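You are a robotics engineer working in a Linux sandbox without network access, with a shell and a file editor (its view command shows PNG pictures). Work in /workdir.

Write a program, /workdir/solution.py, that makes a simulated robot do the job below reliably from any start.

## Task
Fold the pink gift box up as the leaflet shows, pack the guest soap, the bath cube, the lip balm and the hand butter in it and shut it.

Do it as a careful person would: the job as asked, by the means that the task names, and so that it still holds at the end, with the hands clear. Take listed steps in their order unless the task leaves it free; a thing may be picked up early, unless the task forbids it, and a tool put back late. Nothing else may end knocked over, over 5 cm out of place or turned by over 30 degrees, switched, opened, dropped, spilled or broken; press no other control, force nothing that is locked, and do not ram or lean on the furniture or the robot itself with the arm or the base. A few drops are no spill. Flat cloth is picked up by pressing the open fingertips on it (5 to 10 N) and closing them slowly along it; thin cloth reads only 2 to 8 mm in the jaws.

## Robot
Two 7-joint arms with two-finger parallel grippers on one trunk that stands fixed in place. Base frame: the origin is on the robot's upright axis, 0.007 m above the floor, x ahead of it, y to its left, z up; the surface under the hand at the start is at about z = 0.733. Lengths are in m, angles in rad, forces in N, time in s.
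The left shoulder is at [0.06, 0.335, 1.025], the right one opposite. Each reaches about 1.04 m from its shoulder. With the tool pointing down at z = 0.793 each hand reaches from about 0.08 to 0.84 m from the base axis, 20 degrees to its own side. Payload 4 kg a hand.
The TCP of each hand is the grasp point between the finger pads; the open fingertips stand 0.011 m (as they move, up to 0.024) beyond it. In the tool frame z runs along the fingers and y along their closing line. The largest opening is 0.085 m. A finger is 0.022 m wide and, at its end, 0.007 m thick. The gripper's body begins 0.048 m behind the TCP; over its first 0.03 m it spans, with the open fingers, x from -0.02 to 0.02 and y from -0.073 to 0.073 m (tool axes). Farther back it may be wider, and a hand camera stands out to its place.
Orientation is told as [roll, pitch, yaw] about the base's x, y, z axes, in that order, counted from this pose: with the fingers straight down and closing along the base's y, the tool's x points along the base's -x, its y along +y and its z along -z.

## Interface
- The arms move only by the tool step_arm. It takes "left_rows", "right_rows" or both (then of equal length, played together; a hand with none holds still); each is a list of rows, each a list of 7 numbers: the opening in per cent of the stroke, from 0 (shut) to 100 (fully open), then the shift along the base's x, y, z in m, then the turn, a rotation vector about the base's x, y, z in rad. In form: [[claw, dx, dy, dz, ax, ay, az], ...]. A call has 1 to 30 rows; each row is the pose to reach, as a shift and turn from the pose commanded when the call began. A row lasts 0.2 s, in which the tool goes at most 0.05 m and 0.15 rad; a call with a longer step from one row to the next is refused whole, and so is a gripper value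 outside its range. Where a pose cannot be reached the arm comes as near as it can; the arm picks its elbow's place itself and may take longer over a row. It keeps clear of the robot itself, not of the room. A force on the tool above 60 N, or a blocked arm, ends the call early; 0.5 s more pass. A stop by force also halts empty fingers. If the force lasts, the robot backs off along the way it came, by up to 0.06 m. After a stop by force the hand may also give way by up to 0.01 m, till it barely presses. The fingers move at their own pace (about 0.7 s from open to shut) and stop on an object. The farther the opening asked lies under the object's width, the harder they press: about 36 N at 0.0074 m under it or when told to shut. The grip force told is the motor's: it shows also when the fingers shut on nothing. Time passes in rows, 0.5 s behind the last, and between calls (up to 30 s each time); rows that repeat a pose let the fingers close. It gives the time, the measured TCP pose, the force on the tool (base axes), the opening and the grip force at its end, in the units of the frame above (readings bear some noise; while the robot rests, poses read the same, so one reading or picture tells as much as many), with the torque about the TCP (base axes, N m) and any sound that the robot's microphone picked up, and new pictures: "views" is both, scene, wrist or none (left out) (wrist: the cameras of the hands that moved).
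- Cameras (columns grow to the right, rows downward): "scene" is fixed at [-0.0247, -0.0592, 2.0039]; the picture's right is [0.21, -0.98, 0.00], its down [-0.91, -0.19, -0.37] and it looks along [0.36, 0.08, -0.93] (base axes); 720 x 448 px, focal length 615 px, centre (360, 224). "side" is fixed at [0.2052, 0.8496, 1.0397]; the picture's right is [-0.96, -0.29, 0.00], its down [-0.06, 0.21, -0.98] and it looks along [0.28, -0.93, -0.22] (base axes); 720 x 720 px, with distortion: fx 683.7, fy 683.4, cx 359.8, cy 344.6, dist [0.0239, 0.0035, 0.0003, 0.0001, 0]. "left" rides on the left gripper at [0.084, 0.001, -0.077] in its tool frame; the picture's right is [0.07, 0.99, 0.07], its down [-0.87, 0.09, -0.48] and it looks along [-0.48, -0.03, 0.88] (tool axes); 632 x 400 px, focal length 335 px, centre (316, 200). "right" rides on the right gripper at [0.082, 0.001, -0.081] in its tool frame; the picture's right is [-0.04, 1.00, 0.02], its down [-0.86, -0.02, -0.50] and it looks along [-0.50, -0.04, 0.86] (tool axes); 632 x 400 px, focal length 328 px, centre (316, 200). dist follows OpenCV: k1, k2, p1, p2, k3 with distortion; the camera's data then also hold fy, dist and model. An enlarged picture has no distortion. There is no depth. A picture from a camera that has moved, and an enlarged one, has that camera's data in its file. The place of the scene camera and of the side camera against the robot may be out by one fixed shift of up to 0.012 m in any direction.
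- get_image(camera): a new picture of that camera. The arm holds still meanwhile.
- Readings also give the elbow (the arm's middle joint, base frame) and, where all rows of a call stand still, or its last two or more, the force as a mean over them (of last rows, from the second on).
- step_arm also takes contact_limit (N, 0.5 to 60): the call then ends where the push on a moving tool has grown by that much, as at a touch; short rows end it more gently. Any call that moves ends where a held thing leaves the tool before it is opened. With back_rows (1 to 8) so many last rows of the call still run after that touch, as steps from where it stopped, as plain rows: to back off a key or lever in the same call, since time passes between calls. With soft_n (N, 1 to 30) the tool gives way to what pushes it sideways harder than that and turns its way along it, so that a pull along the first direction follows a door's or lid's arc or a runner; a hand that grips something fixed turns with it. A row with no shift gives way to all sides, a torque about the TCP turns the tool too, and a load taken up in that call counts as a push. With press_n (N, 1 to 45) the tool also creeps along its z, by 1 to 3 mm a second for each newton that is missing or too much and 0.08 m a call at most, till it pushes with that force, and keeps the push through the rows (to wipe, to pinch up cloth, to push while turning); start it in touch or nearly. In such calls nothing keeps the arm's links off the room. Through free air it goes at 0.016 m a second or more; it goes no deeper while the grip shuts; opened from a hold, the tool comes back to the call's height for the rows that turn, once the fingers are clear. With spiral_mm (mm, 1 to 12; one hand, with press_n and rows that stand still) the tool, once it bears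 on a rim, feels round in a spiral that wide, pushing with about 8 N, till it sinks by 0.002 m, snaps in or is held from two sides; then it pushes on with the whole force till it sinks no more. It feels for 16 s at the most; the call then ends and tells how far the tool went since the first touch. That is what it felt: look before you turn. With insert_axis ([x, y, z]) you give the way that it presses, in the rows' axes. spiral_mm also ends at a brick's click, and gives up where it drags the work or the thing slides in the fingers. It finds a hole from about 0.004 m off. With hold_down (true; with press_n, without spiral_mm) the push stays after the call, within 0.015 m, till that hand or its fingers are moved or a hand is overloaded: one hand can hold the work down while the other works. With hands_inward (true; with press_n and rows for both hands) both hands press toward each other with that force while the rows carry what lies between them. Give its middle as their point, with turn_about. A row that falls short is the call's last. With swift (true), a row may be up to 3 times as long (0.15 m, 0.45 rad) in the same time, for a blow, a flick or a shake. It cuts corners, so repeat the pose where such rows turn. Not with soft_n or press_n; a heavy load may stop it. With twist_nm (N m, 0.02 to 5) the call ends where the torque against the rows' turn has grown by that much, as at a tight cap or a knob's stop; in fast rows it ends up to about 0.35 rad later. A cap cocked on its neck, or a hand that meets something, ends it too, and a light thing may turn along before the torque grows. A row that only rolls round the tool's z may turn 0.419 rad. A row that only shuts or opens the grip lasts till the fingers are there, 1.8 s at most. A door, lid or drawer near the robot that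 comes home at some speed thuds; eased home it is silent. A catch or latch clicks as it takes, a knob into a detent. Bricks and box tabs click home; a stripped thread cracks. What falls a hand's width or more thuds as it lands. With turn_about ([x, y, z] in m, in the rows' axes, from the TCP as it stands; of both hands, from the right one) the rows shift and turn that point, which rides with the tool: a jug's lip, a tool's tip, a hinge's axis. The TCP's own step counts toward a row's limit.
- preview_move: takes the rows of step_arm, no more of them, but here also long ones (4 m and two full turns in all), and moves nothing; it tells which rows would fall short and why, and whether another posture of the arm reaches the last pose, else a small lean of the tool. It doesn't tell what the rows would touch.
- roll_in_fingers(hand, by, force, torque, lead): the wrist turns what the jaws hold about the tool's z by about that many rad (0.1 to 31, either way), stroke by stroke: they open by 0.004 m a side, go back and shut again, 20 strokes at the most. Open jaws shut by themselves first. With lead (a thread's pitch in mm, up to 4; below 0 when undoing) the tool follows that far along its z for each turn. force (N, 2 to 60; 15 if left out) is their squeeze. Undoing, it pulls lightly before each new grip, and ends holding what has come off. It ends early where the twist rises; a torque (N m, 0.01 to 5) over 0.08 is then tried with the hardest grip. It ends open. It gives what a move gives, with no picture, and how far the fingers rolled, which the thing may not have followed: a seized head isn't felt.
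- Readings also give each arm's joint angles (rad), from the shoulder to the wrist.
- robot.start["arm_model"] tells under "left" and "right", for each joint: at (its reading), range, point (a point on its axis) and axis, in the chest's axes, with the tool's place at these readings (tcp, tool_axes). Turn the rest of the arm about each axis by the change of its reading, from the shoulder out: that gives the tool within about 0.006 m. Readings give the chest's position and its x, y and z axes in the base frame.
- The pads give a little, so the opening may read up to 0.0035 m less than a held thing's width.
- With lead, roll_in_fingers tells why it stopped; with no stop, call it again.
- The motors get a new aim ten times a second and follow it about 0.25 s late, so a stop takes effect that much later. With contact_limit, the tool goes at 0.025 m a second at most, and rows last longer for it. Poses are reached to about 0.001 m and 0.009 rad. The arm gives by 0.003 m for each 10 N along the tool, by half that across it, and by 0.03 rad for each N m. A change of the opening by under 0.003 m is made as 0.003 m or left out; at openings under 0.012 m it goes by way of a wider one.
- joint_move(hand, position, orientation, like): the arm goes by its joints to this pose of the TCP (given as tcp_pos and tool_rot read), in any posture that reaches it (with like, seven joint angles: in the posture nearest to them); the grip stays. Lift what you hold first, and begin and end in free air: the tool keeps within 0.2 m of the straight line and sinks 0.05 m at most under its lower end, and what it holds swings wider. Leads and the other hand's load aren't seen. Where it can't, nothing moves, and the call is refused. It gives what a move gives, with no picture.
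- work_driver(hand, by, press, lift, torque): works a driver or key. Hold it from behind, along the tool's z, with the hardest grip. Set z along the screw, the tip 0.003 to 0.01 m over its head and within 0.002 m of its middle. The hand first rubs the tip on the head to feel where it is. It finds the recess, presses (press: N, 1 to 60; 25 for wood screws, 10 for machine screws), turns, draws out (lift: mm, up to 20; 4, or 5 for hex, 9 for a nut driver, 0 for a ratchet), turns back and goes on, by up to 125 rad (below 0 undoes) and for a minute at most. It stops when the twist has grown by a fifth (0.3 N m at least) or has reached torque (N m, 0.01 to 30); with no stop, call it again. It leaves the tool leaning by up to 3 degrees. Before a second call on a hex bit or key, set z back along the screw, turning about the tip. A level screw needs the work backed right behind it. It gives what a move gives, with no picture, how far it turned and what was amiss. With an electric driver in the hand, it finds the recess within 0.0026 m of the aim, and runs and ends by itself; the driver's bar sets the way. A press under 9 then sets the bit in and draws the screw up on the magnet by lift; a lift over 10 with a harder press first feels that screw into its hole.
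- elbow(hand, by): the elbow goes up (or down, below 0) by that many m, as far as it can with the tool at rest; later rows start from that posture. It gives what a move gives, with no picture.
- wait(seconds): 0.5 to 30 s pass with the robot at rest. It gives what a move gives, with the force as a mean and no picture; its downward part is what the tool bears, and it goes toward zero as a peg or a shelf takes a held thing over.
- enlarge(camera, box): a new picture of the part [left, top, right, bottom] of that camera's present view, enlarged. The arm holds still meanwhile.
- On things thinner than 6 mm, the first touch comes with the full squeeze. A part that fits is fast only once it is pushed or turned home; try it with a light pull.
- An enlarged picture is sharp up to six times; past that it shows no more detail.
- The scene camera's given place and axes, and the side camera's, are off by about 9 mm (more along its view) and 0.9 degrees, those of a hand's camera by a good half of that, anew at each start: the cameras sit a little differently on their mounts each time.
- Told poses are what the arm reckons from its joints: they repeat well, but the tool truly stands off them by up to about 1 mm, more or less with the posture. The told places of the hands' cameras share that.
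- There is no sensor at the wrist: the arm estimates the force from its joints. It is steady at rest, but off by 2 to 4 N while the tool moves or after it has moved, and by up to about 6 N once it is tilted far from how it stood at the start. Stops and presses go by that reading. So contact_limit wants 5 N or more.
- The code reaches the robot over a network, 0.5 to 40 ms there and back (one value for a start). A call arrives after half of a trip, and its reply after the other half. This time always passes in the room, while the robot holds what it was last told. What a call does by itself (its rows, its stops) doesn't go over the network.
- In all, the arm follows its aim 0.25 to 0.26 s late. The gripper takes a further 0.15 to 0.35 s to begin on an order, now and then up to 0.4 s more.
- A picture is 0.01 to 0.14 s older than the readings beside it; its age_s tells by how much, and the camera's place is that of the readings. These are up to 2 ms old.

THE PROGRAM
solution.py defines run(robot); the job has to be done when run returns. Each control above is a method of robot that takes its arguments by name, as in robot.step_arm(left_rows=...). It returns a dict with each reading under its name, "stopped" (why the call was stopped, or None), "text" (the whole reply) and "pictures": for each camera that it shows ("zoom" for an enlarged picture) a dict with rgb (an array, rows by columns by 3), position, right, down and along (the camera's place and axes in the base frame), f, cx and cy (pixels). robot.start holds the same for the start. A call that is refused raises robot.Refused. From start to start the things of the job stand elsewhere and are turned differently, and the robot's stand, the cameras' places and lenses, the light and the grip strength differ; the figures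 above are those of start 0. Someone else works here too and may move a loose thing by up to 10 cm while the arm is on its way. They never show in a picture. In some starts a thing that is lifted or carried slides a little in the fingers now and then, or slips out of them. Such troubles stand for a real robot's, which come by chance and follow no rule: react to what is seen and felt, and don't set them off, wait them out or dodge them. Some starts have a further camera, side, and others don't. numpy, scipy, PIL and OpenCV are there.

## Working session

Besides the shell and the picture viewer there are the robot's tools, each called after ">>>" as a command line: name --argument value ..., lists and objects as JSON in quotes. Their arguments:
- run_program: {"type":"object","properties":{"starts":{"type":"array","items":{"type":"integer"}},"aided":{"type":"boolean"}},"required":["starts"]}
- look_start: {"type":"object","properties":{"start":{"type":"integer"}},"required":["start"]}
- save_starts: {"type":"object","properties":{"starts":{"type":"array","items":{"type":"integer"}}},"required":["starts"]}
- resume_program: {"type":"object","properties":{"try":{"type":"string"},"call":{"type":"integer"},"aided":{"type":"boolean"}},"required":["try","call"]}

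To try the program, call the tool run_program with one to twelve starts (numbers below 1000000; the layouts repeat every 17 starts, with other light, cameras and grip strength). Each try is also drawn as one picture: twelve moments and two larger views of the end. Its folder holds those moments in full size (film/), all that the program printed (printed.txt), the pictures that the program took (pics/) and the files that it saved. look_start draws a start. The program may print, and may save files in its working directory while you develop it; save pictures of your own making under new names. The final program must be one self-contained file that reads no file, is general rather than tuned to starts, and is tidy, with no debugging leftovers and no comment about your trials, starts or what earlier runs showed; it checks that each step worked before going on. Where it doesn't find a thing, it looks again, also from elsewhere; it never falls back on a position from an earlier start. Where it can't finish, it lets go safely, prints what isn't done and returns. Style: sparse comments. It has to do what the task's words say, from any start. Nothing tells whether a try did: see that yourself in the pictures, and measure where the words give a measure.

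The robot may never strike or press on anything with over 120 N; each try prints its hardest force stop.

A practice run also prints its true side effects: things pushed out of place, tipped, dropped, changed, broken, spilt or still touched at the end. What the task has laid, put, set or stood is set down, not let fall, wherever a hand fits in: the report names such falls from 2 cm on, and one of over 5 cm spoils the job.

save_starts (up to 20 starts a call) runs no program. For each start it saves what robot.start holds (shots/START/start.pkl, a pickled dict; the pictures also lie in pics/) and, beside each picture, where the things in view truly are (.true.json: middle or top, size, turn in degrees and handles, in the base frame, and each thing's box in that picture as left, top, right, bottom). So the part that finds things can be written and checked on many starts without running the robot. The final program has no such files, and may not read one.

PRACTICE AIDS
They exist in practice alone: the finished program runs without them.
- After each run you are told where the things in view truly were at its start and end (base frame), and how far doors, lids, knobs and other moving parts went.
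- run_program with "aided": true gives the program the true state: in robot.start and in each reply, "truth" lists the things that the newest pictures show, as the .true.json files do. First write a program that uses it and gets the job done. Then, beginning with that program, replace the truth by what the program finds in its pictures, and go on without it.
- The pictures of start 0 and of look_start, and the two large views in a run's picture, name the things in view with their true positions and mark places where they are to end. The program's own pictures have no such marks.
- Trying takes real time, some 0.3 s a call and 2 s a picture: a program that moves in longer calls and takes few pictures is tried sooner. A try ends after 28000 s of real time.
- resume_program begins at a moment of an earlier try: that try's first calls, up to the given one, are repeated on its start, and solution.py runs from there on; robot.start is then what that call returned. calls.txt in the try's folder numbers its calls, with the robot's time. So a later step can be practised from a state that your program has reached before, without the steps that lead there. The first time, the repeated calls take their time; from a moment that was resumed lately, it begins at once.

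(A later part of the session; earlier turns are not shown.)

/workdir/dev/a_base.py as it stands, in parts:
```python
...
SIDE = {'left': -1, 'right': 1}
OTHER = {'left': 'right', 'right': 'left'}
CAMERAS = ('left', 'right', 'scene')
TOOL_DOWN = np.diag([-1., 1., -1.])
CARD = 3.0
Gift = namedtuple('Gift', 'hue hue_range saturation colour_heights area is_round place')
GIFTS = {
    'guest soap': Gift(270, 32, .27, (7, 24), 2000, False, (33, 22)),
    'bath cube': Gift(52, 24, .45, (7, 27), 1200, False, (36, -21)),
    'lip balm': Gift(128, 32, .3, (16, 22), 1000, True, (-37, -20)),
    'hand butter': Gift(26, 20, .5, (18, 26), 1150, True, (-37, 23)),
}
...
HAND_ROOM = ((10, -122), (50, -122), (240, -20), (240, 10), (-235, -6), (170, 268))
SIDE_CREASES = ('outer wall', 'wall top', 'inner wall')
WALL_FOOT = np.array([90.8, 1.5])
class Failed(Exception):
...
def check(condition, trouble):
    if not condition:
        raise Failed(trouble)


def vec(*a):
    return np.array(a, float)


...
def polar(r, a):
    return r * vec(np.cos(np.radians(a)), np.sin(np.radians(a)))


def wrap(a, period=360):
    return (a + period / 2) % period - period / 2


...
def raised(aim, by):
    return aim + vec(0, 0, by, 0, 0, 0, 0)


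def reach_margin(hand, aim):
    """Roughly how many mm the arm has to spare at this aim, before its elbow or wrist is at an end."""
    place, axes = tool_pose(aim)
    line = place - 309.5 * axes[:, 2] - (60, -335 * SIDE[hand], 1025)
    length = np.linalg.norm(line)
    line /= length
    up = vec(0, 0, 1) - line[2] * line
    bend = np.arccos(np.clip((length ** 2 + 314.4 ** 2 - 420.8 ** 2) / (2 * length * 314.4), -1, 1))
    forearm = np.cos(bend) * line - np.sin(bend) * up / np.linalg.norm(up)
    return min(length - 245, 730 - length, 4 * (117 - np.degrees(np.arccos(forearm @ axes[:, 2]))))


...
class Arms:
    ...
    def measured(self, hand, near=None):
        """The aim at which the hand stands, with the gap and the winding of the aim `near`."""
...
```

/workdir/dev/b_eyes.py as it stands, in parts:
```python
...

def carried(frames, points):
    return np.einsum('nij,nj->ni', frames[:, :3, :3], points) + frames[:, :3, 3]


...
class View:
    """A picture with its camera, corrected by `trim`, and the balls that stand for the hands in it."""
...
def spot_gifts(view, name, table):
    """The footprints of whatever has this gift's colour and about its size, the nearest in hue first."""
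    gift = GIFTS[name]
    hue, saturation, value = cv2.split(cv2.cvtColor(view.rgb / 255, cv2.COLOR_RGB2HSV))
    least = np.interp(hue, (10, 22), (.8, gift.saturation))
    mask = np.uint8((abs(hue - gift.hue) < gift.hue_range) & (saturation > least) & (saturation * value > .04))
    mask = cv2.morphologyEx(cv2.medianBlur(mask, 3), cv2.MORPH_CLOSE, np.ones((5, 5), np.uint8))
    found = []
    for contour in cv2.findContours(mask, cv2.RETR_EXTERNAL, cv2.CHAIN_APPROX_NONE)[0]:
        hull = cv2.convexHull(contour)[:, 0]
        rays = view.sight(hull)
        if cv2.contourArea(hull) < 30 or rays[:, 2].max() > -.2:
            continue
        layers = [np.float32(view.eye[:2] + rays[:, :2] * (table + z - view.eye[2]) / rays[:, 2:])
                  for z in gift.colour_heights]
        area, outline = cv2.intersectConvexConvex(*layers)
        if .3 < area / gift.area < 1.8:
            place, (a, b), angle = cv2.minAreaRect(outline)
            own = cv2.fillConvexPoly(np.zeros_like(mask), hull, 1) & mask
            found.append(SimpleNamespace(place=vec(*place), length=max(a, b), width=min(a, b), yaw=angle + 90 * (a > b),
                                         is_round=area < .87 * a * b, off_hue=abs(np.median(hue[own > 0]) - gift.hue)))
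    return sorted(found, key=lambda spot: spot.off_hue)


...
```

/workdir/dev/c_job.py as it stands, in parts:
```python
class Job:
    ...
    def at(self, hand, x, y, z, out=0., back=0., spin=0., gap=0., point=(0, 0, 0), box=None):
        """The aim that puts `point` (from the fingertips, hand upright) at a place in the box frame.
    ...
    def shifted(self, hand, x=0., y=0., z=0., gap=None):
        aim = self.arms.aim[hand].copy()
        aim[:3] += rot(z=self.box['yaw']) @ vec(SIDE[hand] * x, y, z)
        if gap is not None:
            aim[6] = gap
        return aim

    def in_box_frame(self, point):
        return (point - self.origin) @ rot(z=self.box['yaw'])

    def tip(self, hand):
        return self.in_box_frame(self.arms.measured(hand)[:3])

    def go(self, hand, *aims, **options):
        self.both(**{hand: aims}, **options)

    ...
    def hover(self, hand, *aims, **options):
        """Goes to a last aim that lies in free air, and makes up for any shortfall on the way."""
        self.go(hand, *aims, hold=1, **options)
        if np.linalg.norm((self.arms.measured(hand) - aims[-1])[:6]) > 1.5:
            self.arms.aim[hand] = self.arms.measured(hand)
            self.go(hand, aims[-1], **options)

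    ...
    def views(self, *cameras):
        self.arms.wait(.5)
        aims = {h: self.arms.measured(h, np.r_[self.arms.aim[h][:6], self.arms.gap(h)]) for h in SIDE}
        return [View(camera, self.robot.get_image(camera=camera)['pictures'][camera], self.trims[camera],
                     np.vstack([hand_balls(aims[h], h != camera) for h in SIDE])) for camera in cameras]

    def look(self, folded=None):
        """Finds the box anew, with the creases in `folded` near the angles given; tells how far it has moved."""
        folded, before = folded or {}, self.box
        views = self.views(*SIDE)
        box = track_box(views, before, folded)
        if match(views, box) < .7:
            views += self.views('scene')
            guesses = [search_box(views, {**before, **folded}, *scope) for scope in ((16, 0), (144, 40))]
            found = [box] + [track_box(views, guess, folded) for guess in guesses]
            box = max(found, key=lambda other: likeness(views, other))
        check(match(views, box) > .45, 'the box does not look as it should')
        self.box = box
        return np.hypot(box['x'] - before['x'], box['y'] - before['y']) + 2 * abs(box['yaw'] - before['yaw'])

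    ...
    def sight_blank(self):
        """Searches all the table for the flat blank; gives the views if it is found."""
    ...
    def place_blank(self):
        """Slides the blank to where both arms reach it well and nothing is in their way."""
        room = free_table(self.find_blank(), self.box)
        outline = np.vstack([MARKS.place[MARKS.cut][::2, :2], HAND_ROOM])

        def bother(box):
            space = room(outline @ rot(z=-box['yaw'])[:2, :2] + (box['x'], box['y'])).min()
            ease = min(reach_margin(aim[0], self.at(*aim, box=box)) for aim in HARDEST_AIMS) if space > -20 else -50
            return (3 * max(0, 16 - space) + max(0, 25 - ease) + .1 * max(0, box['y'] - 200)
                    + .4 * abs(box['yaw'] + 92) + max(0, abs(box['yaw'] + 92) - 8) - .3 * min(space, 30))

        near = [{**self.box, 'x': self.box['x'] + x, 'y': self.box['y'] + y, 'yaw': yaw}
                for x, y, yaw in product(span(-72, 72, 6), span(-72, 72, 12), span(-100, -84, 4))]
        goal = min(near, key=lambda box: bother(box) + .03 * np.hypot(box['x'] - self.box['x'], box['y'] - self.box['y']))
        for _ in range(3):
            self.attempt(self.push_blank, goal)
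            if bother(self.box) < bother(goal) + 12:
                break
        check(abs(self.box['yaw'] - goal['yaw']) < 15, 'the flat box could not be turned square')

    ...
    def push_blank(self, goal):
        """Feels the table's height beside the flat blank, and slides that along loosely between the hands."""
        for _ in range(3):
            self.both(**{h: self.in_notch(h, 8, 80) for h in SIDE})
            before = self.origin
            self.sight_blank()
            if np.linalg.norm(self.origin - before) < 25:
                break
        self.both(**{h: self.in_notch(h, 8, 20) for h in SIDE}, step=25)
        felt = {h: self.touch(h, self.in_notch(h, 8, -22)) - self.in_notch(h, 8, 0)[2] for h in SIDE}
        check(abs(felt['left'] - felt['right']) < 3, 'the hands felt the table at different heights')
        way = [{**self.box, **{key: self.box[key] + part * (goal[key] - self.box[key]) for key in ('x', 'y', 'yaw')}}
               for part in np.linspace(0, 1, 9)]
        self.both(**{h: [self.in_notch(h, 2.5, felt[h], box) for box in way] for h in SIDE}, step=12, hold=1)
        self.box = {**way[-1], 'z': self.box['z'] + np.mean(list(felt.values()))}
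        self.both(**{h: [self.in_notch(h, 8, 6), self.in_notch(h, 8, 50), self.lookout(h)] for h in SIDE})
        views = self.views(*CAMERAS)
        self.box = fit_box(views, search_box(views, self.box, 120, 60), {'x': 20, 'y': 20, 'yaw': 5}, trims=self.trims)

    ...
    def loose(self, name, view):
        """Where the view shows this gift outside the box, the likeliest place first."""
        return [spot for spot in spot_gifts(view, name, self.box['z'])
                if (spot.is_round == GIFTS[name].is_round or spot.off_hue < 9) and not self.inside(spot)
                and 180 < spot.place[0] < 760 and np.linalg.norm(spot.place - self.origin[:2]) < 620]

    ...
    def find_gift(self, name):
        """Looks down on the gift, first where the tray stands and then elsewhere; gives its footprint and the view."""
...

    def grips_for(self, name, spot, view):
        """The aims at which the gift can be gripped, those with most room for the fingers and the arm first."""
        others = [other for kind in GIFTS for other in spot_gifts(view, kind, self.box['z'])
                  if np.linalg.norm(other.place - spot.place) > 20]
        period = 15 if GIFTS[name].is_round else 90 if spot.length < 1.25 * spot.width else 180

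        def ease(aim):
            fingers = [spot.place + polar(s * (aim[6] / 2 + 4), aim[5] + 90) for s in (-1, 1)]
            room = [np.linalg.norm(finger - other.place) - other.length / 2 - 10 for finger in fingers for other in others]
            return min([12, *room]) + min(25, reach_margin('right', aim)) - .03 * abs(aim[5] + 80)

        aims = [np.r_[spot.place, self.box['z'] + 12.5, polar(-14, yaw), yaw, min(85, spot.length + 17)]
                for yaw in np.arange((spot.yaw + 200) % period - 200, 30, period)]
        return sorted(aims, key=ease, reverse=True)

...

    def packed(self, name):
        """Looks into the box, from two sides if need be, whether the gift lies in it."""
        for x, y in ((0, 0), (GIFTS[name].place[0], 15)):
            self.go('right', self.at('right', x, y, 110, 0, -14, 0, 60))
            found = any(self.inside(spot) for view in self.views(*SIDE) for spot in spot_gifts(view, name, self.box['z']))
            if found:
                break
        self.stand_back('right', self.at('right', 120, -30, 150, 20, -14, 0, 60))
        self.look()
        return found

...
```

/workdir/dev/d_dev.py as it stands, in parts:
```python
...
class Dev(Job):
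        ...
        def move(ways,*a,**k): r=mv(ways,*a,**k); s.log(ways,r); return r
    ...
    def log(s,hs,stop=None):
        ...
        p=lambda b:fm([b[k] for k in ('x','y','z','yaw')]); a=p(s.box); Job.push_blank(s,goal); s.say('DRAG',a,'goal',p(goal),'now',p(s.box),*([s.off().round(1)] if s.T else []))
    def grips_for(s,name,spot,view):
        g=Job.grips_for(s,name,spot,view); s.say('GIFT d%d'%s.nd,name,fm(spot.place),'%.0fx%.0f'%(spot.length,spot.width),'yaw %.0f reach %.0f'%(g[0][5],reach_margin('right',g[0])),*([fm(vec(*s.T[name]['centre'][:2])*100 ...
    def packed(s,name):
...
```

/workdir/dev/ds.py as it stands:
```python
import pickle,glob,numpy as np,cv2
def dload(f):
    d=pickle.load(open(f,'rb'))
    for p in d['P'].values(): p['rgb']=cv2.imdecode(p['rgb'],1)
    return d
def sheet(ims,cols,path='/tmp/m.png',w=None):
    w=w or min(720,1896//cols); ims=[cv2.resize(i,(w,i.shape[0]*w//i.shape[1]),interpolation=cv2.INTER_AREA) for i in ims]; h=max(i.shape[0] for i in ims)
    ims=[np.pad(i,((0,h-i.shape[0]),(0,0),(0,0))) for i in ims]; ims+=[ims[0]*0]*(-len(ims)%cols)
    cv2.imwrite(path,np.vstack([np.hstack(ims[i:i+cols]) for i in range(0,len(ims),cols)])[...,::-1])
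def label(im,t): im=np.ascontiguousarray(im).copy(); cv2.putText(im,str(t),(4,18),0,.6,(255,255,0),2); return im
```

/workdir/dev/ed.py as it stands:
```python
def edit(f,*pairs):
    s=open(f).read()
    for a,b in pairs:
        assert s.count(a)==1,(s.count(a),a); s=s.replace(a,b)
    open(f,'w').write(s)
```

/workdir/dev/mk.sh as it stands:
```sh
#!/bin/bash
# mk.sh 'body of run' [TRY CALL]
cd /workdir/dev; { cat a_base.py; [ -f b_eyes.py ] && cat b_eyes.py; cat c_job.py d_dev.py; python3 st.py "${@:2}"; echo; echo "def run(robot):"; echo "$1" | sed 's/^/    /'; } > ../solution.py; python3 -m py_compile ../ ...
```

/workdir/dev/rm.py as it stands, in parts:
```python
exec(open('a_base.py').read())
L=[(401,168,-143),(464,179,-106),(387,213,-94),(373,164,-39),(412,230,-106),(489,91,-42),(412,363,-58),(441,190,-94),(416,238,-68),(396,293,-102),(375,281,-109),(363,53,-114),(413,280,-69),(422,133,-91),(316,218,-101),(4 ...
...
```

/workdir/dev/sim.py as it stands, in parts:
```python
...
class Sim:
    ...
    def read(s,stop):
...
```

View /tmp/m.png

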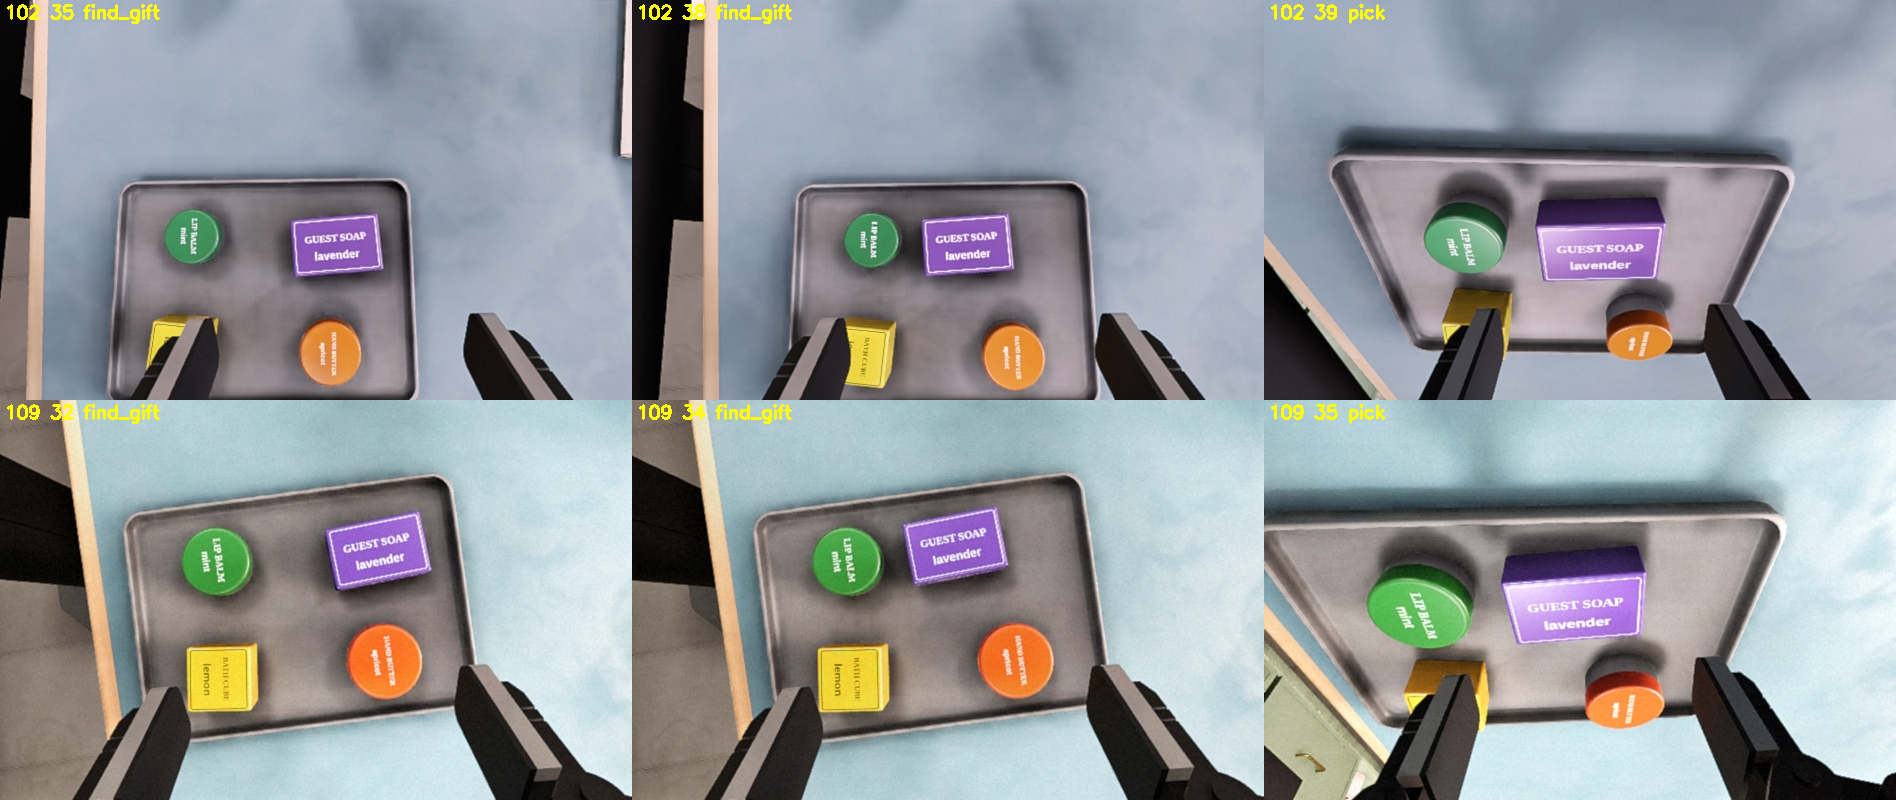

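```bash
cd /workdir/dev && python3 - <<'E'
from ed import edit
s=open('c_job.py').read()
a=s.index("    def grips_for(self, name, spot, view):"); b=s.index("    def packed(self, name):")
s=s[:a]+'''    def best_grip(self, name, spot, view, tried):
        """The grip with most room for the fingers, the hand and the arm, shunning the yaws that were `tried`."""
        others = [other.outline for kind in GIFTS for other in spot_gifts(view, kind, self.box['z'])
                  if np.linalg.norm(other.place - spot.place) > 20]

        def ease(grip):
            yaw, half = grip.aim[5], grip.aim[6] / 2
            fingers = [spot.place + polar(x, yaw) + polar(s * (half + y), yaw + 90)
                       for x, y, s in product((-13, 0, 11), (0, 13), (-1, 1))]
            room = [-cv2.pointPolygonTest(outline, point.tolist(), True) for point in fingers for outline in others]
            x, y, _ = self.in_box_frame([(*(spot.place + polar(r, yaw + a)), 0) for r, a in HAND_BULK]).T
            over_box = ((abs(x) < np.where(y > 20, 135, 100)) & (-65 < y) & (y < 90)).any()
            return (4 * min([5, *room]) + min(25, reach_margin('right', grip.aim)) - .03 * abs(yaw + 80)
                    - 10 * grip.crosswise - 40 * over_box - 9 * sum(abs(wrap(yaw - old, 180)) < 30 for old in tried))

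        grips, is_round = [], GIFTS[name].is_round
        for turn in range(-360, 360, 15 if is_round else 90):
            yaw, width = spot.yaw + turn, spot.width if turn % 180 and not is_round else spot.length
            if -200 < yaw < 30:
                aim = np.r_[spot.place, self.box['z'] + 11, polar(-14, yaw), yaw, min(85, width + 14)]
                grips.append(SimpleNamespace(aim=aim, width=width, crosswise=spot.length > 1.25 * width))
        return max(grips, key=ease)

    def grasp(self, grip):
        self.go('right', raised(grip.aim, 24), step=25)
        self.arms.move({'right': grip.aim}, step=5, contact_limit=8)
        if self.arms.measured('right')[2] < grip.aim[2] + 5:
            for squeeze in (3, 6, 9):
                self.go('right', self.shifted('right', gap=grip.width - squeeze), hold=4)
                if self.arms.reading['right_gripper_force'] > 14:
                    return True
        self.go('right', self.shifted('right', z=3, gap=grip.aim[6]), hold=3)
        return False

    def pick(self, name):
        last, tried = np.inf, []
        for _ in range(7):
            spot, view = self.find_gift(name)
            grip = self.best_grip(name, spot, view, tried)
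            self.hover('right', raised(grip.aim, 120), raised(grip.aim, 46))
            places = [last] + [other.place for other in spot_gifts(*self.views('right'), name, self.box['z'])]
            last = spot.place
            if min(np.linalg.norm(place - spot.place) for place in places) > 5:
                continue
            if not self.grasp(grip):
                tried.append(grip.aim[5])
            elif grip.crosswise:
                self.set_aside()
                tried = []
            else:
                return
        raise Failed(f'the {name} could not be gripped')

    def set_aside(self):
        """Sets a gift that could only be gripped crosswise down beside the box, where its ends are free."""
        width, gap = self.arms.gap('right'), self.arms.aim['right'][6]
        aim = self.at('right', 212, -10, self.tip('right')[2] - TRAY_FLOOR, -14, 0, 90, gap)
        self.hover('right', self.shifted('right', z=35), raised(aim, 40), raised(aim, 18), step=35, carrying=True)
        self.arms.move({'right': aim}, step=4, contact_limit=8)
        self.go('right', self.shifted('right', gap=width + 14), hold=3)

    def put(self, name):
        """Carries the gripped gift low over the side wall and sets it down at its place in the box."""
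        x, y = GIFTS[name].place
        width, gap = self.arms.gap('right'), self.arms.aim['right'][6]
        lowest = self.tip('right')[2] - TRAY_FLOOR + CARD + .09 * width

        def over_place(z):
            return self.at('right', x, y, lowest + z, -10 * np.sign(x), -14, 0, gap)

        beside = [self.at('right', x, -12, z, 0, -14, 0, gap) for x, z in ((160, 56), (135, 96))]
        self.hover('right', self.shifted('right', z=40), *beside, over_place(80), step=35, carrying=True)
        self.go('right', over_place(26), step=15, carrying=True)
        check(self.arms.grips('right'), f'the {name} slipped out of the fingers')
        self.arms.move({'right': over_place(0)}, step=4, contact_limit=8)
        self.go('right', self.shifted('right', gap=width + 7), hold=3)
        self.go('right', self.shifted('right', x=-4 * np.sign(x), y=-3, z=22), step=10)

'''+s[b:]
open('c_job.py','w').write(s)
edit('c_job.py',("""            if bother(self.box) < bother(goal) + 12:
""","""            if box_distance(self.box, goal) < 16:
"""),("return np.hypot(box['x'] - before['x'], box['y'] - before['y']) + 2 * abs(box['yaw'] - before['yaw'])","return box_distance(box, before)"),
("""            before = self.origin
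            self.sight_blank()
            if np.linalg.norm(self.origin - before) < 25:""","""            before = self.box
            self.sight_blank()
            if box_distance(self.box, before) < 25:"""))
edit('a_base.py',("CARD = 3.0\n","CARD = 3.0\nTRAY_FLOOR = 4.5\n"),("SIDE_CREASES =","HAND_BULK = ((70, 90), (70, -90), (115, 180))\nSIDE_CREASES ="))
edit('b_eyes.py',("""            found.append(SimpleNamespace(place=vec(*place), length=max(a, b), width=min(a, b), yaw=angle + 90 * (a > b),
                                         is_round=area < .87 * a * b, off_hue=abs(np.median(hue[own > 0]) - gift.hue)))""",
"""            found.append(SimpleNamespace(place=vec(*place), outline=outline, length=max(a, b), width=min(a, b),
                                         yaw=angle + 90 * (a > b), is_round=area < .87 * a * b,
                                         off_hue=abs(np.median(hue[own > 0]) - gift.hue)))"""),
("def carried(frames, points):","""def box_distance(a, b):
    return np.hypot(a['x'] - b['x'], a['y'] - b['y']) + 2 * abs(a['yaw'] - b['yaw'])


def carried(frames, points):"""))
edit('d_dev.py',("def grips_for(s,name,spot,view):","def best_grip(s,name,spot,view,tried):"),("g=Job.grips_for(s,name,spot,view)","g=Job.best_grip(s,name,spot,view,tried)"),("(g[0][5],reach_margin('right',g[0]))","(g.aim[5],reach_margin('right',g.aim)),'CROSS'*int(g.crosswise)"))
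E
cat > g2.py <<'E'
import sys,re
from ds import *
for f in ('a_base.py','b_eyes.py','c_job.py'): exec(open(f).read())
for r in sorted(sum([glob.glob(f'../runs/{a}*') for a in sys.argv[1:]],[])):
    o=[]
    for n,name in re.findall(r'GIFT d(\d+) (\w+ \w+)',open(r+'/log.txt').read())[:5]:
        d=dload(f'{r}/d{int(n):03d}.pkl'); j=Job.__new__(Job); j.box=d['box']
        v=View('right',d['P']['right'],d['trims']['right'],np.zeros((0,4)))
        sp=j.loose(name,v)[0]; g=j.best_grip(name,sp,v,[])
        o.append('%s %.0f w%.0f%s'%(name[-4:],g.aim[5],g.width,' X'*int(g.crosswise)))
    print(r[8:],o)
E
python3 g2.py 043 044; grep -n "41[0-3]\.\|40[0-9]\." ../runs/044_start102/calls.txt | cut -c1-80 | head -30
```

```text
043_start10 []
043_start11 ['soap -77 w58', 'cube -87 w38', 'balm -80 w37', 'tter -81 w34']
043_start12 ['soap -78 w54', 'cube -87 w33', 'balm -87 w34', 'tter -87 w37']
043_start13 ['soap -76 w54', 'cube -82 w35', 'balm -77 w33', 'tter -77 w40']
043_start15 ['soap -80 w52', 'cube -78 w34', 'balm -82 w34', 'tter -86 w34']
043_start4 ['soap -65 w50', 'cube -56 w33', 'balm -75 w38', 'tter -75 w35']
043_start7 []
043_start8 ['soap -83 w61', 'cube -92 w33', 'balm -81 w32', 'tter -85 w37']
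044_start102 ['soap -86 w55', 'soap 3 w36 X', 'soap 3 w36 X', 'soap 3 w36 X', 'soap 2 w36 X']
044_start103 ['soap -106 w52', 'cube -115 w38', 'balm -87 w32', 'tter -87 w38']
044_start104 ['soap -83 w55', 'cube -58 w32', 'balm -76 w32', 'tter -80 w35']
044_start105 ['soap -98 w54', 'cube -108 w32', 'balm -78 w38', 'balm -78 w38', 'tter -78 w35']
044_start107 []
044_start108 ['soap -83 w53', 'cube -94 w33', 'balm -86 w34', 'tter -75 w36']
044_start109 ['soap -82 w53', 'soap 7 w34 X', 'soap 7 w35 X', 'soap 7 w35 X', 'soap 7 w34 X']
044_start111 ['soap -91 w51', 'cube -101 w35', 'balm -78 w33', 'tter -78 w35']
044_start112 ['soap -72 w52', 'cube -82 w37', 'balm -79 w35', 'tter -81 w39']
044_start116 []
044_start118 ['soap -93 w52', 'cube -103 w34', 'balm -80 w36', 'tter -80 w38']
260:260 401.7 s step_arm
261:261 402.6 s step_arm
262:262 403.6 s wait
263:263 403.6 s get_image
264:264 403.7 s get_image
265:265 407.1 s step_arm
266:266 408.2 s wait
267:267 408.2 s get_image
268:268 410.3 s step_arm
269:269 411.3 s wait
270:270 411.3 s get_image
271:271 413.7 s step_arm
```

```bash
cd /workdir/dev && python3 - <<'E'
from ed import edit
edit('c_job.py',("""        grips, is_round = [], GIFTS[name].is_round
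""","""        grips, is_round = [], GIFTS[name].is_round
        heading = np.degrees(np.arctan2(*(spot.place - SHOULDER['right'][:2])[::-1]))
"""),("if -200 < yaw < 30:","if -165 < yaw + heading < 42:"))
edit('a_base.py',("CAMERAS =","SHOULDER = {'left': (60, 335, 1025), 'right': (60, -335, 1025)}\nCAMERAS ="),("(60, -335 * SIDE[hand], 1025)","SHOULDER[hand]"))
E
python3 g2.py 044_start10[29]; ./mk.sh 'Dev(robot).run()'
```

```text
044_start102 ['soap -86 w55', 'soap 3 w36 X', 'soap 3 w36 X', 'soap 3 w36 X', 'soap 2 w36 X']
044_start109 ['soap -82 w53', 'soap 7 w34 X', 'soap 7 w35 X', 'soap 7 w35 X', 'soap 7 w34 X']
```

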